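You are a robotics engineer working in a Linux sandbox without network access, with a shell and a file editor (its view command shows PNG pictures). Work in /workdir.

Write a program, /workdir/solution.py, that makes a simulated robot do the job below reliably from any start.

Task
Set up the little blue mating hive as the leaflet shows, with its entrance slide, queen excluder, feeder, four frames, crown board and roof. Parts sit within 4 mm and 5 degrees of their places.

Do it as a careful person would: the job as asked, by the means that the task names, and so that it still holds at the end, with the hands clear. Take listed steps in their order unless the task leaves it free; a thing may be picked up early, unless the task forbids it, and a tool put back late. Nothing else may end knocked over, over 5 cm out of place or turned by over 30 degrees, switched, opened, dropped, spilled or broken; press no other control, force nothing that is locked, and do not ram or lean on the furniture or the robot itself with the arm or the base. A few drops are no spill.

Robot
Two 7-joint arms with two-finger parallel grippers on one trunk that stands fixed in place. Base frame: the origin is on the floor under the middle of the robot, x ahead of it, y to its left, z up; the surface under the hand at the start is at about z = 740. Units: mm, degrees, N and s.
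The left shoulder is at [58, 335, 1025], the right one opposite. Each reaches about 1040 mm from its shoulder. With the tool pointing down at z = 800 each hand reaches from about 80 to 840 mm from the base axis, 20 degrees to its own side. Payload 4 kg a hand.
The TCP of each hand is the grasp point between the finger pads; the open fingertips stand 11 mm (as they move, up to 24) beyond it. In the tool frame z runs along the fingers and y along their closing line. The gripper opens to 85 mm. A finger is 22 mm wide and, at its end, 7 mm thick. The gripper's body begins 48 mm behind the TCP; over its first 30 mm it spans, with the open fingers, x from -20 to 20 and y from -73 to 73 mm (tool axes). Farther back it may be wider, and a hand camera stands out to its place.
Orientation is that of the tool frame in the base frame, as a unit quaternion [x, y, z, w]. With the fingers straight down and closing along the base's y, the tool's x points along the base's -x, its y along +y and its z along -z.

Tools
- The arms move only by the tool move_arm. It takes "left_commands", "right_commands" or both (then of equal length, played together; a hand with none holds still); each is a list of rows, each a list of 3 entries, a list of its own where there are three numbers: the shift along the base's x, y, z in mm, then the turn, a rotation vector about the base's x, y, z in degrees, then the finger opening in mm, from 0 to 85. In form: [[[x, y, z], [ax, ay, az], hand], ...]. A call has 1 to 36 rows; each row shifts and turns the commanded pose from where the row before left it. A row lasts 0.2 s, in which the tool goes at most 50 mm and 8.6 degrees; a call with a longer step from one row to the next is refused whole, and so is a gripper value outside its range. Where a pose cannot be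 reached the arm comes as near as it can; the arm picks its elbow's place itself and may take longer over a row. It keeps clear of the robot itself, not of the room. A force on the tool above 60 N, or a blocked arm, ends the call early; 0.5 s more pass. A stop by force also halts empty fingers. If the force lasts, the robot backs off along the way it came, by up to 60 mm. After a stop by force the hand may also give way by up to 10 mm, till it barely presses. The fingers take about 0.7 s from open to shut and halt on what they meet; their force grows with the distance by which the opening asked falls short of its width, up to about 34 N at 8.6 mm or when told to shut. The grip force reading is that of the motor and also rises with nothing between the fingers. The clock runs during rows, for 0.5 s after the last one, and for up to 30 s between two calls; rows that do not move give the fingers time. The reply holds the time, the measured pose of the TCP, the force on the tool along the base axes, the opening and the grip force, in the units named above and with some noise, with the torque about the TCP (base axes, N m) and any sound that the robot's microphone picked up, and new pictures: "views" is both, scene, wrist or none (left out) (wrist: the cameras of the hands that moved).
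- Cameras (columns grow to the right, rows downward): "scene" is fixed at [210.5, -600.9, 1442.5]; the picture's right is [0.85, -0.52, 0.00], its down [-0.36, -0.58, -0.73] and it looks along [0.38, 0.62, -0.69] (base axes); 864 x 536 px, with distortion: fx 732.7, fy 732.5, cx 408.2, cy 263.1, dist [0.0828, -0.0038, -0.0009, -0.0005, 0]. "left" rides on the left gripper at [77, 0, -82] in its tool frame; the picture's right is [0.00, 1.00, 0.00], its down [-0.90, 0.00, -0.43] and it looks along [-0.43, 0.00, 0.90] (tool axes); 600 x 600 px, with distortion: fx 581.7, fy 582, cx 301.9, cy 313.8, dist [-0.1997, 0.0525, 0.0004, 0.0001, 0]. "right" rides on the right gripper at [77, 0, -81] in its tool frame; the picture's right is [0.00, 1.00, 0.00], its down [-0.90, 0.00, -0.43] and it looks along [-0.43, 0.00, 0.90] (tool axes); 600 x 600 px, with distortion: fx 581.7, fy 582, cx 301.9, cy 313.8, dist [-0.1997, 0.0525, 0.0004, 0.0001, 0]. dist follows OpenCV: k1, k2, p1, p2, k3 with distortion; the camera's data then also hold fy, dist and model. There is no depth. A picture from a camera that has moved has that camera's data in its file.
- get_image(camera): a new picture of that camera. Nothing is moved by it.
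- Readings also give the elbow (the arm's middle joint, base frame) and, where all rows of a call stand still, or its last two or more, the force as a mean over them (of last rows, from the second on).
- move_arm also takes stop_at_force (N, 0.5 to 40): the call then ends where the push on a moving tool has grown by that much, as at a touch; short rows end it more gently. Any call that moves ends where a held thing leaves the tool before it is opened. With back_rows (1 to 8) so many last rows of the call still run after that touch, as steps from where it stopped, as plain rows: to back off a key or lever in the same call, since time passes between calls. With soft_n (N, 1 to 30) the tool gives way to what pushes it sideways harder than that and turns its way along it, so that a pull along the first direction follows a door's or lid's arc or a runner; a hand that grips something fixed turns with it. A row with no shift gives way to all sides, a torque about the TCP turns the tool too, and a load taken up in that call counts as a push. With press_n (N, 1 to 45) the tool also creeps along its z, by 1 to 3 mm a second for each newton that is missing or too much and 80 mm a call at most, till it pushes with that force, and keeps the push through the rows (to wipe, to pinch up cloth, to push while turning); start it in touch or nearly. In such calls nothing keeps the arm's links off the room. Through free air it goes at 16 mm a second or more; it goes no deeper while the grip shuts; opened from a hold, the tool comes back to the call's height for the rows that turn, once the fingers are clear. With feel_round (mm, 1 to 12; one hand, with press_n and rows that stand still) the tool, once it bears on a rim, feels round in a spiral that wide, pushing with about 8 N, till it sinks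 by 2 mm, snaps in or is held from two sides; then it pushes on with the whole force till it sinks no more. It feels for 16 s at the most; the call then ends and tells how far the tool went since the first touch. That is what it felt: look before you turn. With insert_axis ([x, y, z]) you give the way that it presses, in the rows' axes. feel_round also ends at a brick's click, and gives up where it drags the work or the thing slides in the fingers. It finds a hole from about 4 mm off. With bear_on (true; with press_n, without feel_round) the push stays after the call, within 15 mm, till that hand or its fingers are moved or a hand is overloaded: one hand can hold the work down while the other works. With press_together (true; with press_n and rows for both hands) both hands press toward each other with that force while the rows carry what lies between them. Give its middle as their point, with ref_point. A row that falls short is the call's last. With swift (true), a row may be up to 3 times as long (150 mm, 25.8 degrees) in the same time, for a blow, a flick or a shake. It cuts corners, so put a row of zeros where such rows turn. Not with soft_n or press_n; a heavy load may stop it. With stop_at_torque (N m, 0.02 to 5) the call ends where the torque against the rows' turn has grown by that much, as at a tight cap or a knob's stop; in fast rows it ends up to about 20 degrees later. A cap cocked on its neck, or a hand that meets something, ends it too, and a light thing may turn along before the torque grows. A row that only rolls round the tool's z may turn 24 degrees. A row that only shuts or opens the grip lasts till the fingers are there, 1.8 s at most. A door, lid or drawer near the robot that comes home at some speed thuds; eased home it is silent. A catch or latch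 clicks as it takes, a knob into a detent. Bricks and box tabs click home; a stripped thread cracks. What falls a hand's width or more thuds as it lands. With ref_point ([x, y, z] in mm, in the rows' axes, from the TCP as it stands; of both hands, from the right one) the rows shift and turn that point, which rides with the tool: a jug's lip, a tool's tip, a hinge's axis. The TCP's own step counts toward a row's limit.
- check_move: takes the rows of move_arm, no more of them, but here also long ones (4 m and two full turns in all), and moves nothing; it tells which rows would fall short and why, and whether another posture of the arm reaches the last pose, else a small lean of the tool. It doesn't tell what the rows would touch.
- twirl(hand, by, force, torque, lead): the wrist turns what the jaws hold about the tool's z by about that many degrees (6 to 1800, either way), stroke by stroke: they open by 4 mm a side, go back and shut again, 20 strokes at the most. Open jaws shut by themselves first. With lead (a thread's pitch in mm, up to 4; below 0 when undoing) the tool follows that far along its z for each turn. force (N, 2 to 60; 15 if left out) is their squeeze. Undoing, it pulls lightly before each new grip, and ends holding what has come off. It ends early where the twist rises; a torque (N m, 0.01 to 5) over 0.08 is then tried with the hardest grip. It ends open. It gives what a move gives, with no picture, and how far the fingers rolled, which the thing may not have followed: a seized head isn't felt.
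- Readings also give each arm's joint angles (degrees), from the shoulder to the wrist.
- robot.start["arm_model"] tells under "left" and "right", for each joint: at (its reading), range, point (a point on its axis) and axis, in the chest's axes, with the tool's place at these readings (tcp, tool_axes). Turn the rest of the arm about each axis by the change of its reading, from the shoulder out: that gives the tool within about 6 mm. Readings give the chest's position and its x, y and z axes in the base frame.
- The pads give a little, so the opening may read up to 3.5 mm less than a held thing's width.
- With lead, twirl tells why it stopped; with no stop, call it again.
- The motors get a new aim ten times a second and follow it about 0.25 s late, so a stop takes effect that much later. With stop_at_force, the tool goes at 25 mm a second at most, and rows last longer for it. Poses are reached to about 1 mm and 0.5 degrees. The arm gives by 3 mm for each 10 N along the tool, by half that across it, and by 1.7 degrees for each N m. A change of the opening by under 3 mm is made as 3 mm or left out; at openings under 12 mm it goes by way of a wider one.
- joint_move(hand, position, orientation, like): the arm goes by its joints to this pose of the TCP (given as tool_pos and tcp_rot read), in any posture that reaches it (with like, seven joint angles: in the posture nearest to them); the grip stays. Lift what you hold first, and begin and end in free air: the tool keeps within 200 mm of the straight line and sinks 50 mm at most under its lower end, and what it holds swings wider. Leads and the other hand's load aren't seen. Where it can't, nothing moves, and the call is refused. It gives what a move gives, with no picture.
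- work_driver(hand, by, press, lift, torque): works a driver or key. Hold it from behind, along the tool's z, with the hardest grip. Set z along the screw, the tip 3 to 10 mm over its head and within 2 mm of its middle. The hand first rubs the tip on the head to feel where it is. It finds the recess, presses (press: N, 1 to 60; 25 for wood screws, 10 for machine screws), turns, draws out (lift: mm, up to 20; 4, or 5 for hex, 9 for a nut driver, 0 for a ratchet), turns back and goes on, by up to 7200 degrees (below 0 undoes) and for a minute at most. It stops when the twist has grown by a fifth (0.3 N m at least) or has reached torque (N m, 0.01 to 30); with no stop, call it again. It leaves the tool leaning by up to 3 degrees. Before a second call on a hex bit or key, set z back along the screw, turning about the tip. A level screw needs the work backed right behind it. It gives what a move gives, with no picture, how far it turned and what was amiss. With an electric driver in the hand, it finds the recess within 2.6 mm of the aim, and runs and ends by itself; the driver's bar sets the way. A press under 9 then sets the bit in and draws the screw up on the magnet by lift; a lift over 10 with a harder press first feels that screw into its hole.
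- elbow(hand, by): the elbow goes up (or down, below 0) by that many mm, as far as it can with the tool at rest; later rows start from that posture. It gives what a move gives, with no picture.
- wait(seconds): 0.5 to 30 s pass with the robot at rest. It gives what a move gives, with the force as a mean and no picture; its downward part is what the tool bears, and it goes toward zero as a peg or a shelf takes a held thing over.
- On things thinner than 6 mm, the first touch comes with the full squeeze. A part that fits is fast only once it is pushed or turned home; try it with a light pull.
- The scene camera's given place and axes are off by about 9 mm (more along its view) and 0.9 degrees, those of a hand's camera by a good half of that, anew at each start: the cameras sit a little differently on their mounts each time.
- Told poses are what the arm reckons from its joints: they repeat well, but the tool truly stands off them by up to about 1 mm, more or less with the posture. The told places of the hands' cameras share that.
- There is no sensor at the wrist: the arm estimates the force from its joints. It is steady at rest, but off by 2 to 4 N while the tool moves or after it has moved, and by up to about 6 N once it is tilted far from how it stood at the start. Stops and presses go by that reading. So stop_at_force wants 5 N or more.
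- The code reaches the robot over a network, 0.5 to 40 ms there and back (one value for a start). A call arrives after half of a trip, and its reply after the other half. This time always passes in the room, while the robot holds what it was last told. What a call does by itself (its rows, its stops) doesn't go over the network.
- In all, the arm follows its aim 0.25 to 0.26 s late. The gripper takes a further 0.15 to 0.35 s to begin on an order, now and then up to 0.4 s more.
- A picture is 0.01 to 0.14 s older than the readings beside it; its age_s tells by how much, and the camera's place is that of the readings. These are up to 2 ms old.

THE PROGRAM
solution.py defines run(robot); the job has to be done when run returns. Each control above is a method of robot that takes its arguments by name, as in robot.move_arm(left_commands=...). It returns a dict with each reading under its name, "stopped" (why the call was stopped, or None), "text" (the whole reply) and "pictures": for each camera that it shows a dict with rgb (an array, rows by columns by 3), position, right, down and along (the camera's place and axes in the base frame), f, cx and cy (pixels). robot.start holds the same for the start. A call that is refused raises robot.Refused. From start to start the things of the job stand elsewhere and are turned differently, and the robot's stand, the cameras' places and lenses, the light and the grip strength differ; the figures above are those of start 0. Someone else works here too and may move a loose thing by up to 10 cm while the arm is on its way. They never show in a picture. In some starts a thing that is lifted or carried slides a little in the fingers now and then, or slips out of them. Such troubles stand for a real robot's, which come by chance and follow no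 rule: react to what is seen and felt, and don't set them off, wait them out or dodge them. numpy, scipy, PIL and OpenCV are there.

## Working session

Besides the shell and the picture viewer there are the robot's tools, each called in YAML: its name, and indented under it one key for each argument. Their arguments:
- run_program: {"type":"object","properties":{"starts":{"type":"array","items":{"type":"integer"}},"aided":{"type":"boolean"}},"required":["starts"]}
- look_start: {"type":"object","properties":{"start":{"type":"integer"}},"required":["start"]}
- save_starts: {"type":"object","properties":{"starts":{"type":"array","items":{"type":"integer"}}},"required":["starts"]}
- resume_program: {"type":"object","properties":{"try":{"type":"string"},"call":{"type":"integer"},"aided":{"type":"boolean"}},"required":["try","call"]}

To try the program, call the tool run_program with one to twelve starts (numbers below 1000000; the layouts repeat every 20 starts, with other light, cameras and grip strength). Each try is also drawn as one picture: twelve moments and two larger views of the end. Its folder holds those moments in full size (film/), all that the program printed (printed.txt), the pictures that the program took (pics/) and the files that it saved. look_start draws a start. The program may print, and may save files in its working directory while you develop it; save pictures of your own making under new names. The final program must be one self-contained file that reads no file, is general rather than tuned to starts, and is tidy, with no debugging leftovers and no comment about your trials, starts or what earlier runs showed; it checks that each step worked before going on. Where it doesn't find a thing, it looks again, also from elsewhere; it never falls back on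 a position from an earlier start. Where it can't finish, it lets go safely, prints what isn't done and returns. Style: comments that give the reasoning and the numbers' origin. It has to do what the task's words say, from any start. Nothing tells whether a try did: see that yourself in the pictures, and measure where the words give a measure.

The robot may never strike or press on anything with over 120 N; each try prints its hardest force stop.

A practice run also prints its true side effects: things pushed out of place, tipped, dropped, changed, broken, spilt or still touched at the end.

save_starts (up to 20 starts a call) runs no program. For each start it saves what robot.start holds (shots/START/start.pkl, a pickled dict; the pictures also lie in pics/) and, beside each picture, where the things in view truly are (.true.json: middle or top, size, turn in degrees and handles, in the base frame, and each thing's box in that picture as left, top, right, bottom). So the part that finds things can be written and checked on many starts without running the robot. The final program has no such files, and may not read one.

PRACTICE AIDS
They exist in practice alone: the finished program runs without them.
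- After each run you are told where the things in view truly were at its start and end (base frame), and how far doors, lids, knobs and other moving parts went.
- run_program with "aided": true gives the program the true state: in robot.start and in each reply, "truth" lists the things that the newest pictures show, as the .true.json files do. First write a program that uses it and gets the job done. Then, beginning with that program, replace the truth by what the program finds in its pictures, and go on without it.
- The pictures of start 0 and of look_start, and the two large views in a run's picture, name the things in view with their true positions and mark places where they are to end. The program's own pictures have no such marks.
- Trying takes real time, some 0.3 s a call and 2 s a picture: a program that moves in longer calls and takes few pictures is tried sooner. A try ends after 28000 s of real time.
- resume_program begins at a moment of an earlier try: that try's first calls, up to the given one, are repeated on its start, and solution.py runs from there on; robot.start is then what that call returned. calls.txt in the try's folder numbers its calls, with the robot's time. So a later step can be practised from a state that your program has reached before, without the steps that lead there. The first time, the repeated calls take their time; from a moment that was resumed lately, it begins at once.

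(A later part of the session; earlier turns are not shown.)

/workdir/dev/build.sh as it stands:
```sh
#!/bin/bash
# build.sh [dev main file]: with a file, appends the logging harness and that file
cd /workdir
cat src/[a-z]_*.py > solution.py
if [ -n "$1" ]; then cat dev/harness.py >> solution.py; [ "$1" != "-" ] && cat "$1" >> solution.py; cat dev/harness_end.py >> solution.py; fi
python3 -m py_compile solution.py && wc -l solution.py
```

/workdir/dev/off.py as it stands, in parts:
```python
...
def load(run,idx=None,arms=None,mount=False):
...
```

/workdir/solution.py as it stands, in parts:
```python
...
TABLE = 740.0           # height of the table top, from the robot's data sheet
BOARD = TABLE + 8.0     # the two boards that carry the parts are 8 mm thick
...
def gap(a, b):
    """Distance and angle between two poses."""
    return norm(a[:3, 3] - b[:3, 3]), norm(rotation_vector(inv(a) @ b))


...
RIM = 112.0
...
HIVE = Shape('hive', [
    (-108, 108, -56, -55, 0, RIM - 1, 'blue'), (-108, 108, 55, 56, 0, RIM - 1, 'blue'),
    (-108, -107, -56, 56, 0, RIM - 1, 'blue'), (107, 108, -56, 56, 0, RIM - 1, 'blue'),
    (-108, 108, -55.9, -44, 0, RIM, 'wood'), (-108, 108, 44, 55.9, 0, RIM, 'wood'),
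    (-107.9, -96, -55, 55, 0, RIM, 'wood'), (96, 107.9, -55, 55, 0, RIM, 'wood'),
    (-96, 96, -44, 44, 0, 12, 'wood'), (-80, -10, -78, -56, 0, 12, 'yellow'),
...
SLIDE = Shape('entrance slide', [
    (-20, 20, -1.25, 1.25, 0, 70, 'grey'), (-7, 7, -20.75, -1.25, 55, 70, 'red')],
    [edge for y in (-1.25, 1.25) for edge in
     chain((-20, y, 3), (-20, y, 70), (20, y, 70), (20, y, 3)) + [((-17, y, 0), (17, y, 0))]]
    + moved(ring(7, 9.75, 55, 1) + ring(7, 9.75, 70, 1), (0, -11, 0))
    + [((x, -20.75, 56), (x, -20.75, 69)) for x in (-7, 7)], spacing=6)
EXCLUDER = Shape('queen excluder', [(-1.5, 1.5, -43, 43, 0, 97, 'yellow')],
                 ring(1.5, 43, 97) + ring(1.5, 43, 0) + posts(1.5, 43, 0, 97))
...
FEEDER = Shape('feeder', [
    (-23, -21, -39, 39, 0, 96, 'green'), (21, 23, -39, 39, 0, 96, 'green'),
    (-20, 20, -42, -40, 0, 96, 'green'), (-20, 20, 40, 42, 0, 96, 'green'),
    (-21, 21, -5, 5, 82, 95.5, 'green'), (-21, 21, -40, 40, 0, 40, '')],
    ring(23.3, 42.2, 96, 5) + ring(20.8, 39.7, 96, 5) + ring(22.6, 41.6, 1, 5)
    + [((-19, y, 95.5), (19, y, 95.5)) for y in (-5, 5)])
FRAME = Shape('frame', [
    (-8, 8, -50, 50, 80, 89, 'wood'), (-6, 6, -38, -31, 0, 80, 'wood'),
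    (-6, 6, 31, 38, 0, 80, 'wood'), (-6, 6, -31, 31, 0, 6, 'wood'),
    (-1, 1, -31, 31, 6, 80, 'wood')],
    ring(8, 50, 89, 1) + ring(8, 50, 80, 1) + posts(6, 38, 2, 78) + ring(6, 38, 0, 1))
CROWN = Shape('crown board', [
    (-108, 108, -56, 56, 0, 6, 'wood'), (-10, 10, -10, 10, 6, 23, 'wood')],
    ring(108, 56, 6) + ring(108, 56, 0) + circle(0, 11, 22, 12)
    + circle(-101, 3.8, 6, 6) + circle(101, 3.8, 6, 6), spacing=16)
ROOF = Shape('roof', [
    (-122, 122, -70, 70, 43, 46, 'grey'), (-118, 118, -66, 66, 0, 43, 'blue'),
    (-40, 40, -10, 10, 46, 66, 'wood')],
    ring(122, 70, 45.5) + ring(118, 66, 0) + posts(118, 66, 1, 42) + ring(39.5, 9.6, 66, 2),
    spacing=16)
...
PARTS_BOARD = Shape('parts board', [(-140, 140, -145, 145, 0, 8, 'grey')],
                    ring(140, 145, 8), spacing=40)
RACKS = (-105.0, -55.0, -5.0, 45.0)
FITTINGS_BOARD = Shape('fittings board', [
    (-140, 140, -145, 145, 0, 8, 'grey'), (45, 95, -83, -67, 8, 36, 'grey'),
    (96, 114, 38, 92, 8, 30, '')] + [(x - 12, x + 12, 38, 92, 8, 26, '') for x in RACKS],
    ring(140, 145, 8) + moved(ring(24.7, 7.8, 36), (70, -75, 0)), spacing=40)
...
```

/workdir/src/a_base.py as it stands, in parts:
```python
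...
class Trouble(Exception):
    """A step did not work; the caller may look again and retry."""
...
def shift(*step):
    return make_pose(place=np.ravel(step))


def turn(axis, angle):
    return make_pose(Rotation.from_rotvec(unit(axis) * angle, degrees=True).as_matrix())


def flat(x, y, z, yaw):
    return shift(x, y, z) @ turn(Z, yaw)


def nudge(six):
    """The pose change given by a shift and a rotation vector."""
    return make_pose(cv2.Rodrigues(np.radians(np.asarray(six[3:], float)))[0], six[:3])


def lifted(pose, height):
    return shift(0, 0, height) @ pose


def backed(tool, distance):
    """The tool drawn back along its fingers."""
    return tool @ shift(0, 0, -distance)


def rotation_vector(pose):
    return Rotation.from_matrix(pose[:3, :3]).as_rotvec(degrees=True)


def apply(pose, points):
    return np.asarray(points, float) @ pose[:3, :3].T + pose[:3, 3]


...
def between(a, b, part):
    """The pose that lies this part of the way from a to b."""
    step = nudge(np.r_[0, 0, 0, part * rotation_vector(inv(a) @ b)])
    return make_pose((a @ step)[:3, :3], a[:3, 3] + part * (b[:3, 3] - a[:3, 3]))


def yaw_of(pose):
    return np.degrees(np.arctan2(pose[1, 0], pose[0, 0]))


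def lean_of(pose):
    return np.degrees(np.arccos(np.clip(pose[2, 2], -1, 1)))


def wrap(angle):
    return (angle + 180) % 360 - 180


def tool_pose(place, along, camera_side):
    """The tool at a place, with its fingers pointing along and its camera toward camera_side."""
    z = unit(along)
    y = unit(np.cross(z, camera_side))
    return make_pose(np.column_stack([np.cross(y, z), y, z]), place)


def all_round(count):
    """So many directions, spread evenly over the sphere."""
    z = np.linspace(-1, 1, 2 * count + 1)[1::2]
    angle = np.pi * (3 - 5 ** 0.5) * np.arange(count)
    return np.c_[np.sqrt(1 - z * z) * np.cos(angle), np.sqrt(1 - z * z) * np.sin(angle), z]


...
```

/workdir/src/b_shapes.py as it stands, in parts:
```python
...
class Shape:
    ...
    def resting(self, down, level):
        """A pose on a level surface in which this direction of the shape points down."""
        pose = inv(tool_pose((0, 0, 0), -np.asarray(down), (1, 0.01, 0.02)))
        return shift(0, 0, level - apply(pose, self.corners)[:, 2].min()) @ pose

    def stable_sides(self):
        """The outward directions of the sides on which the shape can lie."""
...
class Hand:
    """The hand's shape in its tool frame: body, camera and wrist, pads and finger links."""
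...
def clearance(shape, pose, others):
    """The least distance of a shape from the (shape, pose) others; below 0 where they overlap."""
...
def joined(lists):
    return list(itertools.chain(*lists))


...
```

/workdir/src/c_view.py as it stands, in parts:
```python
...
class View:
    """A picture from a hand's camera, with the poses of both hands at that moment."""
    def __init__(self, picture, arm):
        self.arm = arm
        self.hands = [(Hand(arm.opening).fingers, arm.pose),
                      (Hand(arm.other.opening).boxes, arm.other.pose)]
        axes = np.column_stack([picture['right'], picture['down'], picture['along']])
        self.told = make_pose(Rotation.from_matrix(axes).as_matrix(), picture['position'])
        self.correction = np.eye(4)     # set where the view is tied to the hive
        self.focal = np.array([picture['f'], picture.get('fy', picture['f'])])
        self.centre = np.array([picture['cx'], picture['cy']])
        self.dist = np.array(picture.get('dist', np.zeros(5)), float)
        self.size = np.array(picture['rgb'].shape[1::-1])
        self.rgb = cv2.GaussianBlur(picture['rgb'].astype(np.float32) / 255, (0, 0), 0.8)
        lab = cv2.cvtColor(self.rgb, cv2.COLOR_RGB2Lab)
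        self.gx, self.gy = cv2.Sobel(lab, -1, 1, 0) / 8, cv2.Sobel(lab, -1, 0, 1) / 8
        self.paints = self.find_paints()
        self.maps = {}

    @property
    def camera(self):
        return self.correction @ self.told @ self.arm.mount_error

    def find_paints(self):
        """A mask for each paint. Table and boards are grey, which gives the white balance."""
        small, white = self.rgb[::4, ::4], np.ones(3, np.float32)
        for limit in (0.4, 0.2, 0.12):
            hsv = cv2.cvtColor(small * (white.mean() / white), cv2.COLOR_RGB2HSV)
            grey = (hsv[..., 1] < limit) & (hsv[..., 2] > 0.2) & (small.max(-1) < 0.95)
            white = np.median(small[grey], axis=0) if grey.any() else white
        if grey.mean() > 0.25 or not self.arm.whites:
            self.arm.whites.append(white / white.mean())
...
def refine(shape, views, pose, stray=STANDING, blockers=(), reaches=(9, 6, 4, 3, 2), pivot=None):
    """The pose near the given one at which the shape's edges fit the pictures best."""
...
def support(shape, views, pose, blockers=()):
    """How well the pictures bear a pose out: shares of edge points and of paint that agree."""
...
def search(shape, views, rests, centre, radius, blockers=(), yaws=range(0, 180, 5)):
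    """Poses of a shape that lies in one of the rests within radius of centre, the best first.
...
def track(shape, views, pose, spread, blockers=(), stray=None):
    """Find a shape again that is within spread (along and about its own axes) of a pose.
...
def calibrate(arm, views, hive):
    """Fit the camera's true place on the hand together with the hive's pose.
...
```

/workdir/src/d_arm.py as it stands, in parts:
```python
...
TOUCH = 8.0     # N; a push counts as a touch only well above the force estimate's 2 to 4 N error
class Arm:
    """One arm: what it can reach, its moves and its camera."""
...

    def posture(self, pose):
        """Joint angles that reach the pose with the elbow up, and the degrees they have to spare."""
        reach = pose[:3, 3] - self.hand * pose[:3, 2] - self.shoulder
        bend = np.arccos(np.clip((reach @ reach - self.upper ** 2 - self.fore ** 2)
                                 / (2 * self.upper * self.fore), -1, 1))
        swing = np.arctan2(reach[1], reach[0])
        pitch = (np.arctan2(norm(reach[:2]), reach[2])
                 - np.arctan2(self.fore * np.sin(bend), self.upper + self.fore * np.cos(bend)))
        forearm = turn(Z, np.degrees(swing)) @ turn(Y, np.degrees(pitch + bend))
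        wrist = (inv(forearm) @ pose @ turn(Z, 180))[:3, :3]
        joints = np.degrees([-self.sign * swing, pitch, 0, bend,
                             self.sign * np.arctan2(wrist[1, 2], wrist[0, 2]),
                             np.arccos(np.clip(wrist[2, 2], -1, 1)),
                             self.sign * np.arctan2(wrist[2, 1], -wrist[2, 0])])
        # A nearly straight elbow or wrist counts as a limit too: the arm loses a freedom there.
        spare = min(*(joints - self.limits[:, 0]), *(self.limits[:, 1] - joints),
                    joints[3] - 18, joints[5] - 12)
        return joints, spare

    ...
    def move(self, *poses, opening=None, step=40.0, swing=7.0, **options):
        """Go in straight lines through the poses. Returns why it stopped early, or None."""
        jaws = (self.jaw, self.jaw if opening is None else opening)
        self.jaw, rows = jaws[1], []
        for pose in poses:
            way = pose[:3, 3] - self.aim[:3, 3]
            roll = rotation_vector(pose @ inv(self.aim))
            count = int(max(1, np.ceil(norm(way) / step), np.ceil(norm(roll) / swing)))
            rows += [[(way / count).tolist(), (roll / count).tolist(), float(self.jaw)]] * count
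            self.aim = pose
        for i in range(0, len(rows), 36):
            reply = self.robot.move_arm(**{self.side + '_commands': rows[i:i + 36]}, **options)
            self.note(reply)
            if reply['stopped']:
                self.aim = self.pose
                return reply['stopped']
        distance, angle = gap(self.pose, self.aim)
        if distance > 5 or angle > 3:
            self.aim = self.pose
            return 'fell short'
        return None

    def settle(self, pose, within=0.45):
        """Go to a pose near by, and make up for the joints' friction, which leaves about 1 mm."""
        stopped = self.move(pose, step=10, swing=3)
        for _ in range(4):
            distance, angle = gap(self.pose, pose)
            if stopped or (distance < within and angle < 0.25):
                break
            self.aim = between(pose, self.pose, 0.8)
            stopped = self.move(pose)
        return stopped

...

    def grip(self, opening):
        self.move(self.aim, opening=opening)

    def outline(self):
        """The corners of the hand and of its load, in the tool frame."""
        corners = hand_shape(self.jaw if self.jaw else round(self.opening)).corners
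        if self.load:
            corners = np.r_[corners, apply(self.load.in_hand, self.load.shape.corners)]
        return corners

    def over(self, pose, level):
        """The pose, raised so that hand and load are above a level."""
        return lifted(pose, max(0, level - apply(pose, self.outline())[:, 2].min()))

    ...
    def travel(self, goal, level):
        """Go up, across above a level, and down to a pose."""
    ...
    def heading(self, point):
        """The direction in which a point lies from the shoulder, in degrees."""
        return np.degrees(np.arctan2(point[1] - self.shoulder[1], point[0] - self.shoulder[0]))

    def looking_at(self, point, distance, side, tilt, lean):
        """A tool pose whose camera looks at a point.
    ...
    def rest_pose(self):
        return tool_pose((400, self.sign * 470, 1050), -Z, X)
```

```bash
cd /workdir && python3 - <<'EOF'
s=open('/workdir/src/d_arm.py').read()
s=s.replace('''        jaws = (self.jaw, self.jaw if opening is None else opening)
        self.jaw, rows = jaws[1], []
''','''        self.jaw, rows = self.jaw if opening is None else opening, []
''')
a=s.index("    def settle(self"); b=s.index("    def grip(self")
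s=s[:a]+'''    def trimmed(self, pose):
        """The aim that brings the tool to a near pose; the joints' friction leaves it 1 mm off."""
        return pose @ inv(self.pose) @ self.aim

    def settle(self, pose):
        """Go exactly to a pose near by."""
        for _ in range(3):
            distance, angle = gap(self.pose, pose)
            if distance > 0.5 or angle > 0.25:
                stopped = self.move(self.trimmed(pose), step=10, swing=3)
                if stopped:
                    raise Trouble(f'the {self.side} arm was stopped: {stopped}')

    def feel_to(self, goal, step=4.0):
        """Go slowly along a straight line until a touch. Returns why it stopped early, or None.

        The line is cut into stretches, and each makes up for the error of the one before.
        """
        start, length = self.pose, gap(self.pose, goal)[0]
        for part in [d / length for d in (4, length - 18) if 3 < d < length - 3] + [1]:
            stopped = self.move(self.trimmed(between(start, goal, part)),
                                step=step, swing=2, stop_at_force=TOUCH)
            if stopped:
                return stopped
        return None

'''+s[b:]
s=s.replace("hand_shape(self.jaw if self.jaw else round(self.opening)).corners","self.shape.corners")
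s=s.replace('''    def posture(self, pose):''','''    @property
    def shape(self):
        return hand_shape(round(self.opening))

    def posture(self, pose):''')
open('/workdir/src/d_arm.py','w').write(s)
s=open('/workdir/src/c_view.py').read()
s=s.replace('''[(Hand(arm.opening).fingers, arm.pose),
                      (Hand(arm.other.opening).boxes, arm.other.pose)]''','''[(arm.shape.fingers, arm.pose), (arm.other.shape.boxes, arm.other.pose)]''')
open('/workdir/src/c_view.py','w').write(s)
EOF
cat > src/e_bench.py <<'EOF'


# ---------------------------------------------------------------- what is where

class Thing:
    """A thing on the table, as far as it is known.

    A part has a seat, its pose in the hive. Its lead lists the offsets from the seat at which it
    is lined up by sight on its way in.
    """

    def __init__(self, shape, seat=None, lead=()):
        self.shape, self.name, self.seat, self.lead = shape, shape.name, seat, lead
        self.pose = self.in_hand = self.grip = None
        self.seated = False

    def seats(self, hive):
        """Its seats in the base frame: all parts but the slide fit either way round."""
        return [hive @ self.seat @ turn(Z, yaw) for yaw in (0, 180)[:1 if self.shape is SLIDE else 2]]

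    def lining_up(self, hive, seat):
        return [shift(hive[:3, :3] @ offset) @ seat for offset in self.lead]


class Bench:
    """The two arms and all things on the table; finds and follows them with the hands' cameras."""

    def __init__(self, robot):
        self.left, self.right = self.arms = Arm(robot, 'left'), Arm(robot, 'right')
        self.left.other, self.right.other = self.right, self.left
        self.hive = Thing(HIVE)
        self.fittings_board, self.parts_board = Thing(FITTINGS_BOARD), Thing(PARTS_BOARD)
        # Each first lead brings the part's foot about 14 mm over what it has to pass. The slide
        # comes down outside the wall and then in over its rails, 40 mm above its seat.
        self.slide = Thing(SLIDE, shift(-45.2, -58.1, 12), [(0, -12, 114), (0, -4, 50)])
        self.excluder = Thing(EXCLUDER, shift(40.3, 0, 12), [(0, 0, 112)])
        self.feeder = Thing(FEEDER, shift(71.2, 0, 12), [(0, 0, 114)])
        self.frames = [Thing(FRAME, shift(x, 0, 21), [(0, 0, 105)]) for x in (-76, -45, -14, 17)]
        self.crown = Thing(CROWN, shift(0, 0, RIM), [(0, 0, 24)])
        self.roof = Thing(ROOF, shift(0, 0, 92), [(0, 0, 57)])
        self.parts = [self.slide, self.excluder, self.feeder, *self.frames, self.crown, self.roof]
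        self.things = [self.hive, self.fittings_board, self.parts_board, *self.parts]

    def scene(self, *without):
        """Shape and pose of all known things but these."""
        return [(t.shape, t.pose) for t in self.things if t.pose is not None and t not in without
                and not (t is self.crown and t.seated)]

    def top(self):
        """A level 13 mm above all that stands on the table."""
        tops = [apply(pose, shape.corners)[:, 2].max()
                for shape, pose in self.scene(self.left.load, self.right.load)]
        return max([TABLE + RIM + 1, *tops]) + 13

    def put_hive(self, pose):
        """Note the hive's pose; the parts in it go along."""
        for part in self.parts:
            if part.seated:
                part.pose = pose @ inv(self.hive.pose) @ part.pose
        self.hive.pose = pose

    def room(self, tool, opening, *without):
        """How far a hand at this pose stays from the table, the leaflet and the things."""
        hand = hand_shape(opening)
        x, _, z = apply(tool, hand.corners).T
        least = min(z.min() - TABLE, clearance(hand, tool, self.scene(*without)))
        if self.fittings_board.pose is not None:
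            # The leaflet's easel stands behind the boards; it leans back by 30 degrees, 265 high.
            ahead = self.fittings_board.pose[0, 3] + 165 - x
            least = min(least, np.maximum(0.87 * ahead + 0.5 * (z - TABLE), z - TABLE - 265).min())
        return least

    # ------------------------------------------------------------ moving about

    def go(self, arm, goal):
        """Travel to a pose; the other arm makes way first if it is idle and in the way."""
        other = arm.other
        way = [arm.over(between(arm.pose, goal, part), self.top()) for part in np.linspace(0.2, 1, 5)]
        if not other.load and min(clearance(arm.shape, pose, [(other.shape, other.pose)])
                                  for pose in [*way, goal]) < 30:
            self.rest(other)
        arm.travel(goal, self.top())

    def rest(self, arm):
        if gap(arm.pose, arm.rest_pose())[0] > 20:
            arm.travel(arm.rest_pose(), self.top())

    def take_viewpoint(self, arm, point, distance, side=None, tilt=0, avoid=()):
        """Bring the camera to the free viewpoint that is nearest to the one asked for.

        side is the camera's heading from the point; left out, it is on the arm's far side.
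        """
        side = arm.heading(point) if side is None else side
        if arm.other.load:
            avoid = [*avoid, (arm.other.shape, arm.other.pose)]
        choices = itertools.product(range(-20, 51, 10), (0, 40, 90), (0, -20, 20, -45, 45))
        for lean, farther, aside in sorted(choices, key=lambda c: abs(c[0]) + c[1] / 4 + abs(c[2]) / 2):
            pose = arm.looking_at(np.asarray(point, float), distance + farther, side + aside, tilt, lean)
            if (arm.spare(pose, arm.over(pose, self.top())) > 5 and self.room(pose, 85) > 25
                    and apply(pose, hand_shape(85).corners)[:, 2].min() > self.top() - 30
                    and clearance(hand_shape(85), pose, avoid) > 35):
                if gap(arm.pose, pose)[0] > 2:
                    arm.jaw = 85.0
                    self.go(arm, pose)
                return True
        return False

    def look(self, arm, point, distance, *angles):
        """Pictures of a point, one for each (side from the arm's far side, tilt) in reach."""
        return [arm.view() for side, tilt in angles or [(0, 0)]
                if self.take_viewpoint(arm, point, distance, arm.heading(point) + side, tilt)]

    def nearer_arm(self, point):
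        free = [arm for arm in self.arms if not arm.load]
        return min(free, key=lambda arm: norm(point[:2] - arm.shoulder[:2]))

    # ------------------------------------------------------------ finding things

    def accept(self, thing, pose, shares):
        """Take a fitted pose as the thing's if the pictures bear it out and no twin is there."""
        edges, paint = shares
        twins = [t for t in self.frames if t is not thing and t.pose is not None and thing in self.frames]
        if edges < 0.7 or paint < (0.15 if thing.shape in (SLIDE, EXCLUDER) else 0.45) or any(
                clearance(FRAME, pose, [(FRAME, twin.pose)]) < -2 for twin in twins):
            return False
        if thing is self.hive:
            self.put_hive(flat(*pose[:2, 3], TABLE, yaw_of(pose)) if lean_of(pose) < 1.2 else pose)
        else:
            thing.pose = pose
        return True

    def follow(self, thing, views, spread, stray=None):
        """Find a thing again within spread of where it is thought to be."""
        if thing.pose is None or not views:
            return False
        return self.accept(thing, *track(thing.shape, views, thing.pose, spread, self.scene(thing), stray))

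    def spot(self, thing, views, centre, radius, fallen=False):
        """Search pictures for a thing: as it stands, or else lying in any way."""
        shape, blockers = thing.shape, self.scene(thing)
        level = TABLE if thing in (self.hive, self.fittings_board, self.parts_board) else BOARD
        step = 10 if shape is SLIDE else 5
        yaws = range(0, 360 if fallen or shape in (SLIDE, HIVE, COVERED_HIVE) else 180, step)
        if shape in (FITTINGS_BOARD, PARTS_BOARD):
            yaws = range(-120, -59, 3)
        kinds = [([shift(0, 0, level)], yaws)]
        if shape is SLIDE or fallen:
            kinds = [([shape.resting(down, level - 3) for down in shape.stable_sides()], yaws)]
        if fallen:
            kinds.append(([shape.resting(down, level) for down in all_round(60)], range(0, 360, 15)))
        return any(self.accept(thing, *found) for rests, yaws in kinds if views
                   for found in search(shape, views, rests, centre, radius, blockers, yaws))

    def find(self, thing, near=None):
        """Look for a thing near where it was, then all over the table; end with a close look."""
        near = np.r_[(apply(thing.pose, thing.shape.middle) if near is None else near)[:2], BOARD + 30]
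        grid = [np.array([x, y, BOARD + 30]) for x in (440, 660) for y in (-480, -240, 0, 240, 480)]
        for point in [near] + sorted(grid, key=lambda p: norm(p - near)):
            arm = self.nearer_arm(point)
            views = self.look(arm, point, 400, (0, 0), (90, 25), (-90, 25))
            movable = thing in self.parts
            if ((self.follow(thing, views, (10, 10, 10, 8, 8, 8)) or self.spot(thing, views, point, 200)
                 or (movable and self.spot(thing, views, point, 200, fallen=True)))
                    and self.confirm(thing)):
                return
        thing.pose = None if movable else thing.pose
        raise Trouble(f'the {thing.name} was not found')

    def confirm(self, thing):
        """Look at a thing closely from two or three sides."""
        point = apply(thing.pose, thing.shape.middle)
        distance = 220 + 0.8 * np.ptp(thing.shape.corners, axis=0).max()
        views = self.look(self.nearer_arm(point), point, distance, (0, 0), (100, 30), (-100, 30))
        return self.follow(thing, views, (5, 5, 5, 4, 4, 4))

    def see_hive(self, views):
        """Update the hive's pose and tie the views to it, which cancels each camera's own error."""
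        if not self.follow(self.hive, views, (8, 8, 1, 0.4, 0.4, 3)):
            before = self.hive.pose
            if not self.spot(self.hive, views, before[:3, 3], 130):
                self.find(self.hive)
            if gap(before, self.hive.pose)[0] > 12:
                return False
        for view in views:
            seen = refine(self.hive.shape, [view], self.hive.pose, (2, 2, 2, 0.4, 0.4, 0.6),
                          self.scene(self.hive), (5, 3, 2))
            view.correction = self.hive.pose @ inv(seen) @ view.correction
        return True

    def survey(self):
        """Calibrate both cameras on the hive and find all things."""
        self.rest(self.left)
        for point in ((560, 0, TABLE + 60), (480, 100, TABLE + 60), (600, -150, TABLE + 60)):
            point = np.array(point)
            if self.spot(self.hive, self.look(self.right, point, 430), point, 230) and all(
                    self.calibrated(arm) for arm in (self.right, self.left)):
                break
        else:
            raise Trouble('the hive was not found')
        self.rest(self.left)

        # The fittings lie to the right of the hive, the crown board and the roof to its left.
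        point = np.array([540, self.hive.pose[1, 3] - 300, BOARD])
        if not self.spot(self.fittings_board, self.look(self.right, point, 480), point, 200):
            self.find(self.fittings_board, point)
        board = self.fittings_board.pose
        point = board[:3, 3] + (0, 0, 30)
        views = self.look(self.right, point, 400, (100, 20), (0, 0), (-100, 20))
        racked = [*self.frames, self.excluder]
        for part, rack in zip(racked, RACKS):
            part.pose = board @ rack
        lost = [part for part in racked if not self.follow(part, views, (4, 6, 1, 2, 1, 2))]
        for part in [self.feeder, *lost, self.slide]:
            if not self.spot(part, views, point, 230):
                self.find(part, point)

        point = point + (0, 585, 0)
        views = self.look(self.left, point, 430, (0, 0), (100, 20))
        for thing in (self.roof, self.crown, self.parts_board):
            if not self.spot(thing, views, point, 100 if thing is self.parts_board else 230):
                self.find(thing, point)

    def calibrated(self, arm):
        point = self.hive.pose[:3, 3] + (0, 0, 90)
        views = self.look(arm, point, 300, (115, 25), (0, 10), (-115, 25))
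        pose = calibrate(arm, views, self.hive.pose) if len(views) > 1 else self.hive.pose
        # Only the grooves and the landing board tell the hive's two ends apart.
        ways = [(way, support(HIVE, views, way)) for way in (pose, pose @ turn(Z, 180))]
        return self.accept(self.hive, *max(ways, key=lambda way: way[1][0]))
EOF
cat > src/f_job.py <<'EOF'


# ---------------------------------------------------------------- the job

STAND_OFF = 50.0    # from this far back along its fingers a hand has its last look at a thing


@functools.lru_cache(maxsize=None)
def fits(shape, number):
    """Whether the open hand can reach this grip on the bare thing."""
    grip = GRIPS[shape][number]
    return min(clearance(hand_shape(grip.opening), backed(grip.tool, back), [(shape, np.eye(4))])
               for back in (-0.5, 15, 30)) > 1.5


def tool_lean(tool):
    return 180 - lean_of(tool)


class Job(Bench):
    """Picks the parts up, passes them to the other hand where needed, and sets them in."""

    # ------------------------------------------------------------ choosing grips

    def grips_on(self, thing, pose, arms):
        """(arm, grip) for a thing at a pose, the best first: upright and well within reach."""
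        ranked = []
        for arm, (number, grip) in itertools.product(arms, enumerate(GRIPS[thing.shape])):
            tool = pose @ grip.tool
            if tool_lean(tool) < 66:
                spare = arm.spare(tool, backed(tool, STAND_OFF), lifted(tool, 40))
                if spare > 3:
                    cost = (grip.cost + tool_lean(tool) / 2 + max(0, 25 - spare)
                            + norm(tool[:2, 3] - arm.shoulder[:2]) / 25)
                    ranked.append((cost, number, arm))
        for _, number, arm in sorted(ranked, key=lambda r: r[0]):
            if fits(thing.shape, number):
                yield arm, GRIPS[thing.shape][number]

    def can_pick(self, arm, thing, grip, margin):
        tool = thing.pose @ grip.tool
        low = apply(thing.pose, thing.shape.corners)[:, 2].min()
        return (arm.spare(lifted(tool, max(0, self.top() - low) * (thing is not self.hive))) > 2
                and self.room(tool, round(grip.width), thing) > min(margin, 1.2)
                and self.room(tool, grip.opening, thing) > min(margin, 2)
                and all(self.room(backed(tool, back), grip.opening, thing) > margin
                        for back in (6, 20, STAND_OFF)))

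    def seat_for(self, arm, part, tool, width):
        """The seat to which an arm can bring a part that it holds with this tool pose, or None."""
        best, most = None, 2
        for seat in part.seats(self.hive.pose):
            spare = arm.spare(*[pose @ tool for pose in (seat, *part.lining_up(self.hive.pose, seat))])
            if (spare > most and tool_lean(seat @ tool) < 66
                    and min(self.room(lifted(seat @ tool, up), round(width), part) for up in (0, 20)) > -1):
                best, most = seat, spare
        return best

    def meeting(self, giver, part, tool):
        """For a part held with this tool pose: where the other hand can take it over, and how."""
        taker = giver.other
        holding = [(hand_shape(round(part.grip.width)), tool), (hand_shape(part.grip.opening), tool)]
        random = np.random.default_rng(0)
        seats = part.seats(self.hive.pose)
        for _, grip in joined(self.grips_on(part, seat, [taker]) for seat in seats):
            if (self.seat_for(taker, part, grip.tool, grip.width) is None
                    or min(clearance(hand_shape(grip.opening), backed(grip.tool, back), holding)
                           for back in (0, 20, STAND_OFF)) < 5):
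                continue
            # The hands meet like a V, each from its own side, just behind the hive.
            down, across = tool[:3, 2] + grip.tool[:3, 2], tool[:3, 2] - grip.tool[:3, 2]
            vee = tool_pose((0, 0, 0), -Z, -giver.sign * Y) @ inv(
                tool_pose(grip.tool[:3, 3], down + 1e-3 * X, across))
            ranked = []
            for _ in range(400):
                place = self.hive.pose[:3, 3] + random.uniform((60, -100, 150), (170, 100, 290))
                pose = nudge(np.r_[place, random.uniform(-1, 1, 3) * (25, 40, 60)]) @ vee
                spare = min(giver.spare(pose @ tool, backed(pose @ tool, STAND_OFF)),
                            taker.spare(pose @ grip.tool, backed(pose @ grip.tool, STAND_OFF)))
                if spare > 8:
                    ranked.append((place[2] / 8 - min(spare, 30), pose))
            for _, pose in sorted(ranked, key=lambda r: r[0]):
                if min(self.room(pose @ tool, 52, part), self.room(pose @ grip.tool, 52, part),
                       clearance(part.shape, pose, self.scene(part))) > 30:
                    return pose, grip
        return None

    def choose_grip(self, part):
        """The best (arm, grip) for a part; one that needs no change of hands comes first."""
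        choices = list(self.grips_on(part, part.pose, self.arms))
        for margin in (4, 1.5, -1.5):
            for arm, grip in choices:
                if (self.seat_for(arm, part, grip.tool, grip.width) is not None
                        and self.can_pick(arm, part, grip, margin)):
                    return arm, grip
            free = (choice for choice in choices if self.can_pick(choice[0], part, choice[1], margin))
            for arm, part.grip in itertools.islice(free, 12):
                if self.meeting(arm, part, part.grip.tool):
                    return arm, part.grip
        raise Trouble(f'no grip was found for the {part.name}')

    # ------------------------------------------------------------ gripping and letting go

    def shut_on(self, arm, thing, grip):
        """From the stand-off: go in, shut the fingers and check the width that they hold."""
        tool = thing.pose @ grip.tool
        arm.settle(backed(tool, STAND_OFF))
        arm.move(arm.trimmed(backed(tool, 32)), step=10)
        stopped = arm.feel_to(tool, step=5)
        if not stopped or gap(arm.pose, tool)[0] < 3:
            arm.grip(0)
            # The pads give by up to 3.5 mm; empty fingers read under 1 mm.
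            if max(1, grip.width - 4) < arm.opening < grip.width + 3.5:
                # The fingers have pushed the thing to the middle between them.
                thing.in_hand = inv(grip.tool)
                thing.grip, arm.load = grip, thing
                return
            stopped = f'the fingers hold {arm.opening} mm'
            arm.grip(grip.opening)
        arm.move(backed(arm.aim, STAND_OFF), step=15)
        raise Trouble(f'the grip on the {thing.name} failed: {stopped}')

    def pick(self, arm, thing, grip):
        arm.jaw = grip.opening if arm.pose[2, 3] > self.top() + 25 else arm.jaw
        self.go(arm, backed(thing.pose @ grip.tool, STAND_OFF))
        if abs(arm.opening - grip.opening) > 3:
            arm.grip(grip.opening)
        # Someone may have moved it meanwhile. One picture is good across its view, poor along it.
        if not self.follow(thing, [arm.view()], (4, 4, 2, 2, 2, 3), (2, 2, 0.7, 0.7, 0.7, 2)):
            raise Trouble(f'the {thing.name} is not where it was')
        self.shut_on(arm, thing, grip)

    def let_go(self, arm, opening):
        """Open the fingers and draw them back from the thing."""
        arm.load = None
        arm.grip(min(85, opening))
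        arm.move(backed(arm.aim, 25), step=8)
        arm.move(backed(arm.aim, 35), step=18)

    def check_hold(self, arm):
        if arm.opening < max(1, arm.load.grip.width - 4):
            raise Trouble(f'the {arm.load.name} has slipped out')

    def hand_over(self, giver, part):
        taker, plan = giver.other, self.meeting(giver, part, inv(part.in_hand))
        if not plan:
            raise Trouble(f'the {part.name} cannot be passed to the other hand')
        (pose, grip), opening = plan, part.grip.opening
        self.go(giver, pose @ inv(part.in_hand))
        taker.jaw = grip.opening
        self.go(taker, backed(part.pose @ grip.tool, STAND_OFF))
        views = [taker.view(), giver.view()]
        if not (self.follow(part, views, (5, 5, 5, 5, 5, 5)) or self.follow(part, views, (12,) * 3 + (25,) * 3)):
            raise Trouble(f'the {part.name} was not seen in the hand')
        part.in_hand = inv(giver.pose) @ part.pose
        self.shut_on(taker, part, grip)
        self.let_go(giver, opening)
        self.check_hold(taker)
        return taker

    # ------------------------------------------------------------ setting a part in

    def watch(self, arm, part):
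        """Let the other hand look along the hive at the place where this one works."""
        hive, other = self.hive.pose, arm.other
        seat = self.seat_for(arm, part, inv(part.in_hand), part.grip.width)
        if seat is None:
            raise Trouble(f'the {arm.side} arm cannot reach the seat of the {part.name}')
        poses = [seat, *part.lining_up(hive, seat)]
        avoid = [(hand_shape(50), pose @ inv(part.in_hand)) for pose in poses]
        avoid += [(part.shape, pose) for pose in poses]
        point = apply(hive, (part.seat[0, 3] / 2, part.seat[1, 3], RIM + 20))
        self.take_viewpoint(other, point, 320, other.sign * 110, 50, avoid)

    def measure(self, arm, part):
        """See how a held part stands to the hive. False if the hive was found elsewhere."""
        self.check_hold(arm)
        views = [arm.view(), arm.other.view()]
        if not self.see_hive(views):
            return False
        if not (self.follow(part, views, (3, 3, 3, 3, 3, 3)) or self.follow(part, views, (12,) * 3 + (20,) * 3)):
            raise Trouble(f'the {part.name} was not seen in the hand')
        part.in_hand = inv(arm.pose) @ part.pose
        return True

    def line_up(self, arm, part, stage):
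        """Bring a held part to one of its leads by sight, and return its seat."""
        for _ in range(5):
            still_there = self.measure(arm, part)
            seat = self.seat_for(arm, part, inv(part.in_hand), part.grip.width)
            if not still_there or seat is None:
                return None
            goal = part.lining_up(self.hive.pose, seat)[stage]
            distance, angle = gap(part.pose, goal)
            if distance > 15 or angle > 10:
                self.go(arm, goal @ inv(part.in_hand))
            arm.settle(goal @ inv(part.in_hand))
            if distance < 4 and angle < 2.5:
                return seat
        raise Trouble(f'the {part.name} could not be lined up')

    def set_in(self, arm, part):
        """Line a held part up, lower it until it bears on its seat, and let go."""
        for _ in range(4):
            self.watch(arm, part)
            seat = self.seat_for(arm, part, inv(part.in_hand), part.grip.width)
            for stage in range(len(part.lead)):
                tool = part.lining_up(self.hive.pose, seat)[stage] @ inv(part.in_hand)
                if stage == 0:
                    self.go(arm, tool)
                else:
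                    arm.feel_to(tool, step=5)
                seat = self.line_up(arm, part, stage)
                if seat is None:
                    break
            else:
                height, hand = part.lead[-1][2], inv(part.in_hand)
                arm.settle(lifted(seat, height) @ hand)
                stopped = arm.feel_to(lifted(seat, -2) @ hand)
                self.check_hold(arm)
                if part.pose[2, 3] - seat[2, 3] < 2.5:
                    self.let_go(arm, part.grip.width + (7 if part.shape is FRAME else 16))
                    return
                print(f'The {part.name} did not go home: {stopped}')
                arm.move(lifted(seat, height) @ hand, step=8)
        raise Trouble(f'the {part.name} would not go in')

    def check_seat(self, part, views=()):
        """Note whether a part is seen in its seat, well within the 4 mm and 5 degrees allowed."""
        if not (views and self.see_hive(views) and self.follow(part, views, (3, 3, 5, 3, 3, 3))):
            self.find(part)
        part.seated = any(distance < 3.2 and angle < 4 for distance, angle in (
            gap(part.pose @ shift(part.shape.middle), seat @ shift(part.shape.middle))
            for seat in part.seats(self.hive.pose)))
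        if part is self.crown:
            self.hive.shape = COVERED_HIVE if part.seated else HIVE

    def bring(self, part):
        arm, grip = self.choose_grip(part)
        self.pick(arm, part, grip)
        # Straight up out of a rack, which is 20 mm deep.
        stopped = arm.move(lifted(arm.aim, 30), step=8)
        if stopped:
            raise Trouble(f'lifting the {part.name} failed: {stopped}')
        self.check_hold(arm)
        if self.seat_for(arm, part, inv(part.in_hand), grip.width) is None:
            arm = self.hand_over(arm, part)
        self.set_in(arm, part)
        self.check_seat(part, [arm.view(), arm.other.view()])

    # ------------------------------------------------------------ turning the hive

    def work_place(self):
        """Between the boards, near the table's front, with the entrance toward the robot."""
        right, left = self.fittings_board.pose, self.parts_board.pose
        # The landing board ends 22 mm ahead of the boards' front edge, which is still on the table.
        x = max(470, min(right[0, 3], left[0, 3]) - 145 + 56)
        y = (right[1, 3] + left[1, 3]) / 2
        others = self.scene(self.hive)
        places = [flat(x + back, y + aside, TABLE, -90) for back in (0, 30, 60, 90) for aside in range(-40, 41, 10)]
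        return max(places, key=lambda place: min(clearance(HIVE, place, others[:2]), 12) * 3
                   + min(clearance(ROOF, lifted(place, 60), others[2:]), 30)
                   - (place[0, 3] - x) / 8 - abs(place[1, 3] - y / 2) / 20)

    def carrying(self, goal):
        """An arm, a grip and the hive's poses on a way to the goal, as low as the things allow."""
        start, others = self.hive.pose, self.scene(self.hive)
        angle = wrap(yaw_of(goal) - yaw_of(start))
        middle = (self.fittings_board.pose[:3, 3] + self.parts_board.pose[:3, 3]) / 2
        pivots = [goal[:2, 3], start[:2, 3], middle[:2], middle[:2] - (60, 0)]
        choices = [choice for choice in self.grips_on(self.hive, start, self.arms)
                   if self.can_pick(choice[0], self.hive, choice[1], 4)]
        for height, pivot, swing in itertools.product(
                (20, 50, 118), pivots, (angle, angle - 360 * np.sign(angle))):
            corners = [(*start[:2, 3], 0), (*pivot, 0), (*pivot, swing), (*goal[:2, 3], swing)]
            way = [flat(x, y, TABLE + height, yaw_of(start) + turned)
                   for a, b in zip(corners, corners[1:]) if a != b for x, y, turned in
                   np.linspace(a, b, 2 + int(max(norm(np.subtract(a, b)[:2]) / 20, abs(a[2] - b[2]) / 6)))]
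            # It may start close to something, but must not come closer than that.
            least = min(8, clearance(HIVE, way[0], others) - 1)
            if all(clearance(HIVE, pose, others) > least for pose in way):
                for arm, grip in choices:
                    joints, spare = zip(*[arm.posture(pose @ grip.tool) for pose in way])
                    if min(spare) > 3 and np.abs(np.diff(joints, axis=0)).max() < 30:
                        return arm, grip, way
        raise Trouble('no way was found to turn the hive round')

    def turn_hive(self):
        """Stand the hive where both hands reach it well, with its entrance in view."""
        goal = self.work_place()
        distance, angle = gap(self.hive.pose, goal)
        if distance < 30 and angle < 15 and lean_of(self.hive.pose) < 1:
            return True
        arm, grip, way = self.carrying(goal)
        self.pick(arm, self.hive, grip)
        stopped = arm.move(*[pose @ grip.tool for pose in way], step=12, swing=6)
        self.check_hold(arm)
        if stopped:
            raise Trouble(f'carrying the hive failed: {stopped}')
        self.put_down(arm)
        self.hive.pose = flat(*self.hive.pose[:2, 3], TABLE, yaw_of(self.hive.pose))
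        if not self.confirm(self.hive):
            self.find(self.hive)
        return False

    # ------------------------------------------------------------ the whole job

    def put_down(self, arm):
        """Lower a load until it bears on something, and let go."""
        thing = arm.load
        low = apply(thing.pose, thing.shape.corners)[:, 2].min()
        arm.feel_to(lifted(arm.pose, TABLE - 1 - low))
        self.let_go(arm, thing.grip.opening)

    def recover(self, thing):
        """After trouble: empty the hands and see where the thing is."""
        for arm in self.arms:
            if arm.load and arm.opening > max(1, arm.load.grip.width - 4):
                self.put_down(arm)
            arm.load = None
        self.find(thing)

    def attempt(self, thing, step):
        """Repeat a step until it returns True."""
        lost = False
        for _ in range(8):
            try:
                if lost:
                    self.recover(thing)
                lost = False
                if step():
                    return
            except Trouble as trouble:
                print(f'Trying again: {trouble}')
                lost = True
        raise Trouble(f'the {thing.name} could not be put in its place')

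    def fit(self, part):
        self.check_seat(part, None) if False else None
        if not part.seated:
            self.bring(part)
        return part.seated


def run(robot):
    job = Job(robot)
    try:
        job.survey()
        job.attempt(job.hive, job.turn_hive)
        for part in job.parts:
            job.attempt(part, lambda: job.fit(part))
        print('The hive is set up.')
    except Trouble as trouble:
        print(f'Stopped: {trouble}. Not in place:', ', '.join(p.name for p in job.parts if not p.seated))
    for arm in job.arms:
        job.rest(arm)
EOF
cat > dev/harness.py <<'EOF'


# ================================================================ development harness
import pickle, time, os, sys, traceback
np.set_printoptions(precision=1, suppress=True, linewidth=200)
_views, _state = [], dict(calls=0, t=0.0, job=None, c0=time.process_time())
def _pr(p): return 'None' if p is None else f'({p[0,3]:.1f} {p[1,3]:.1f} {p[2,3]:.1f} y{yaw_of(p):.1f} l{lean_of(p):.1f})'
def _log(*a): print(f"[{_state['calls']} {_state['t']:.0f}s]", *a, flush=True)
_view_init = View.__init__
def _logged_init(self, picture, arm):
    _view_init(self, picture, arm)
    _state['calls'] += 1
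    self.number = len(_views); _views.append(1)
    pic = dict(picture); pic['rgb'] = cv2.imencode('.png', picture['rgb'])[1]
    job = _state['job']
    pickle.dump(dict(pic=pic, side=arm.side, pose=arm.pose, opening=arm.opening, mount=arm.mount_error,
                     other=(arm.other.pose, arm.other.opening), things=[t.pose for t in job.things], seated=[t.seated for t in job.things],
                     whites=list(arm.whites), where=[f.name for f in traceback.extract_stack()[-6:-1]]), open('v%03d.pkl' % self.number, 'wb'))
View.__init__ = _logged_init
_note = Arm.note
def _noted(self, reply):
    _note(self, reply)
    if reply is not self.robot.start:
        _state['calls'] += 1; _state['t'] = reply['time']
        open('moves.txt', 'a').write(f"{_state['calls']} t{reply['time']:.1f} {self.side} {self.pose[:3,3]} aim-pose {self.aim[:3,3]-self.pose[:3,3]} {gap(self.aim,self.pose)[1]:.1f}deg F{self.force} open {self.opening} jaw {self.jaw} {[f.name for f in traceback.extract_stack()[-5:-2]]} {reply['stopped'] or ''} {reply.get('sound','')}\n")
        if reply['stopped']: _log('STOP', self.side, reply['stopped'], self.force)
        for line in reply['text'].split('\n'):
            if 'sound' in line.lower() or 'heard' in line.lower(): _log('TEXT', line[:200])
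Arm.note = _noted
_bench_init = Bench.__init__
def _binit(self, robot): _state['job'] = self; _bench_init(self, robot)
Bench.__init__ = _binit
def _wrap(cls, name, show):
    f = getattr(cls, name)
    def g(self, *a, **k):
        c = time.process_time(); r = f(self, *a, **k)
        _log(name, show(self, r, *a, **k), f'{time.process_time()-c:.1f}cpu'); return r
    setattr(cls, name, g)
_accept = Bench.accept
def _acc(self, thing, pose, shares):
    before = thing.pose; r = _accept(self, thing, pose, shares)
    d = '' if before is None else f'moved {(inv(before)@pose)[:3,3]} {rotation_vector(inv(before)@pose)}'
    _log('   ', 'OK ' if r else 'no ', thing.name, _pr(pose), f'{shares[0]:.2f}/{shares[1]:.2f}', d, f'v{len(_views)-1}', traceback.extract_stack()[-3].name); return r
Bench.accept = _acc
def _g(thing, grip): return f'grip{[i for i,g in enumerate(GRIPS[thing.shape]) if g is grip]} w{grip.width} at {grip.tool[:3,3]} z{grip.tool[:3,2].round(2).tolist()}'
_wrap(Job, 'choose_grip', lambda s, r, p: f'{p.name} {r[0].side} {_g(p, r[1])} lean {tool_lean(p.pose@r[1].tool):.0f}')
_wrap(Job, 'carrying', lambda s, r, g: f'{r[0].side} {_g(s.hive, r[1])} to {_pr(g)} at {r[2][0][2,3]} n{len(r[2])}')
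_wrap(Job, 'meeting', lambda s, r, a, p, t: r and f'{_pr(r[0])} {_g(p, r[1])}')
_wrap(Job, 'shut_on', lambda s, r, a, t, g: f'{t.name} opening {a.opening} F{a.force}')
_wrap(Job, 'check_seat', lambda s, r, p, *a: f'{p.name} SEATED={p.seated} {[(np.round((inv(x)@p.pose)[:3,3],1), rotation_vector(inv(x)@p.pose)) for x in p.seats(s.hive.pose) if gap(x,p.pose)[1]<90]}')
_wrap(Bench, 'calibrated', lambda s, r, a: f'{a.side} {a.mount_error[:3,3]} {rotation_vector(a.mount_error)}')
_lg = Job.let_go
def _letgo(self, arm, opening):
    p = arm.load
    if p is not None and p.seat is not None: _log('let_go', p.name, 'over seat', f'{p.pose[2,3]-TABLE-p.seat[2,3]:.1f}', 'F', arm.force)
    _lg(self, arm, opening)
Job.let_go = _letgo
EOF
sed -i '/self.check_seat(part, None) if False else None/d' src/f_job.py
dev/build.sh - && cd dev && python3 - <<'EOF'
import time; t=time.time()
from off import *
print(time.time()-t, {k.name:len(v) for k,v in GRIPS.items()})
for sh in GRIPS: print(sh.name, sum(fits(sh,i) for i in range(len(GRIPS[sh]))), len(sh.wire), time.time()-t)
print(len(hand_shape(30).wire))
EOF
```

```text
1542 solution.py
0.44707345962524414 {'hive': 20, 'entrance slide': 628, 'queen excluder': 122, 'feeder': 74, 'frame': 182, 'crown board': 68, 'roof': 20}
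hive 20 1358 0.49919557571411133
entrance slide 566 220 1.1082677841186523
queen excluder 122 188 1.1826682090759277
feeder 66 692 1.3355789184570312
frame 182 554 1.6610932350158691
crown board 68 204 1.7164075374603271
roof 20 468 1.7402551174163818
637
```

run_program:
  starts: [0]

```text
start 0: the program ran to its end; ended at 491 s after 150 calls; force stops 0; side effects: none; picture: runs/010_start0/film.png
truly, at the start (base frame, mm): mating hive middle [614.0, 82.0, 801.0], turned 98.0 degrees; entrance slide middle [524.0, -292.0, 752.0], turned -16.0 degrees; queen excluder middle [625.0, -321.0, 796.0], turned -88.0 degrees; fondant feeder middle [468.0, -94.0, 796.0], turned -174.0 degrees; foundation frame middle [616.0, -110.0, 792.0], turned -88.0 degrees; foundation frame middle [618.0, -160.0, 792.0], turned -88.0 degrees; foundation frame middle [620.0, -209.0, 792.0], turned -88.0 degrees; foundation frame middle [622.0, -259.0, 792.0], turned -88.0 degrees; crown board middle [449.0, 395.0, 759.0], turned -93.0 degrees; hive roof middle [606.0, 386.0, 781.0], turned -93.0 degrees; mating hive parts board middle [534.0, 390.0, 744.0], turned -93.0 degrees; mating hive fittings board middle [556.0, -217.0, 758.0], turned -88.0 degrees
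truly, at the end (base frame, mm): mating hive middle [457.0, 106.0, 801.0], turned -90.0 degrees; entrance slide middle [524.0, -292.0, 752.0], turned -16.0 degrees; fondant feeder middle [468.0, -94.0, 796.0], turned -174.0 degrees; foundation frame middle [616.0, -110.0, 792.0], turned -88.0 degrees; foundation frame middle [618.0, -160.0, 792.0], turned -88.0 degrees; foundation frame middle [620.0, -209.0, 792.0], turned -88.0 degrees; crown board middle [449.0, 395.0, 759.0], turned -93.0 degrees; hive roof middle [606.0, 386.0, 781.0], turned -93.0 degrees; mating hive parts board middle [534.0, 390.0, 744.0], turned -93.0 degrees; mating hive fittings board middle [556.0, -217.0, 758.0], turned -88.0 degrees
.0cpu
[56 182s]     OK  hive (467.2 107.0 740.2 y-89.8 l0.0) 0.97/0.68 moved [-0.2 -0.7  0.2] [0.  0.  0.1] v16 confirm
Trying again: no grip was found for the entrance slide
[62 205s]     OK  entrance slide (534.1 -257.4 749.4 y-16.7 l71.3) 0.91/0.88 moved [ 0. -1.  3.] [-5.1 -0.2  3.6] v19 find
[68 223s]     OK  entrance slide (534.1 -257.9 749.2 y-16.1 l69.5) 0.80/0.74 moved [ 0.1 -0.3  0.3] [-1.8  0.4  0.8] v22 confirm
Trying again: no grip was found for the entrance slide
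[74 246s]     OK  entrance slide (534.2 -257.5 748.8 y-16.4 l71.3) 0.90/0.73 moved [ 0.  -0.2 -0.5] [ 1.8 -0.3  0. ] v25 find
[80 264s]     OK  entrance slide (534.2 -257.9 748.8 y-16.5 l69.3) 0.90/0.69 moved [ 0.1 -0.1  0.4] [-2.   0.  -0.3] v28 confirm
Trying again: no grip was found for the entrance slide
[86 287s]     OK  entrance slide (534.0 -257.8 748.3 y-16.1 l69.4) 0.91/0.85 moved [-0.2 -0.5 -0.2] [ 0.1 -0.1  1.3] v31 find
[95 307s]     OK  entrance slide (534.0 -257.8 749.3 y-16.2 l69.4) 0.88/0.83 moved [-0.   1.   0.3] [ 0.   0.1 -0.6] v34 confirm
Trying again: no grip was found for the entrance slide
[101 329s]     OK  entrance slide (534.0 -257.6 748.7 y-16.1 l69.9) 0.94/0.85 moved [-0.  -0.6 -0.4] [ 0.5 -0.1  0.5] v37 find
[107 348s]     OK  entrance slide (534.0 -257.9 749.3 y-16.5 l69.4) 0.86/0.69 moved [0.  0.5 0.5] [-0.6 -0.1 -0.8] v40 confirm
Trying again: no grip was found for the entrance slide
[115 372s]     OK  entrance slide (534.0 -257.5 748.7 y-16.3 l69.7) 0.93/0.81 moved [-0.1 -0.4 -0.6] [0.3 0.  0.3] v43 find
[121 390s]     OK  entrance slide (533.8 -257.6 748.8 y-16.4 l70.1) 0.89/0.74 moved [-0.1 -0.   0.2] [ 0.4  0.2 -0.6] v46 confirm
Trying again: no grip was found for the entrance slide
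[127 413s]     OK  entrance slide (534.1 -257.4 748.8 y-16.4 l69.8) 0.93/0.74 moved [ 0.2  0.2 -0.2] [-0.3 -0.2  0.6] v49 find
[136 433s]     OK  entrance slide (534.0 -257.9 749.1 y-16.1 l69.4) 0.88/0.71 moved [0.1 0.1 0.5] [-0.4  0.2  0.2] v52 confirm
Trying again: no grip was found for the entrance slide
[142 455s]     OK  entrance slide (534.3 -257.7 749.1 y-16.4 l69.3) 0.92/0.81 moved [ 0.2  0.1 -0.3] [-0.1 -0.2 -0.2] v55 find
[148 474s]     OK  entrance slide (534.1 -257.7 748.6 y-16.5 l69.4) 0.90/0.74 moved [-0.2 -0.5 -0.1] [ 0.1  0.1 -0.6] v58 confirm
Trying again: no grip was found for the entrance slide
Stopped: the entrance slide could not be put in its place. Not in place: entrance slide, queen excluder, feeder, frame, frame, frame, frame, crown board, roof
```

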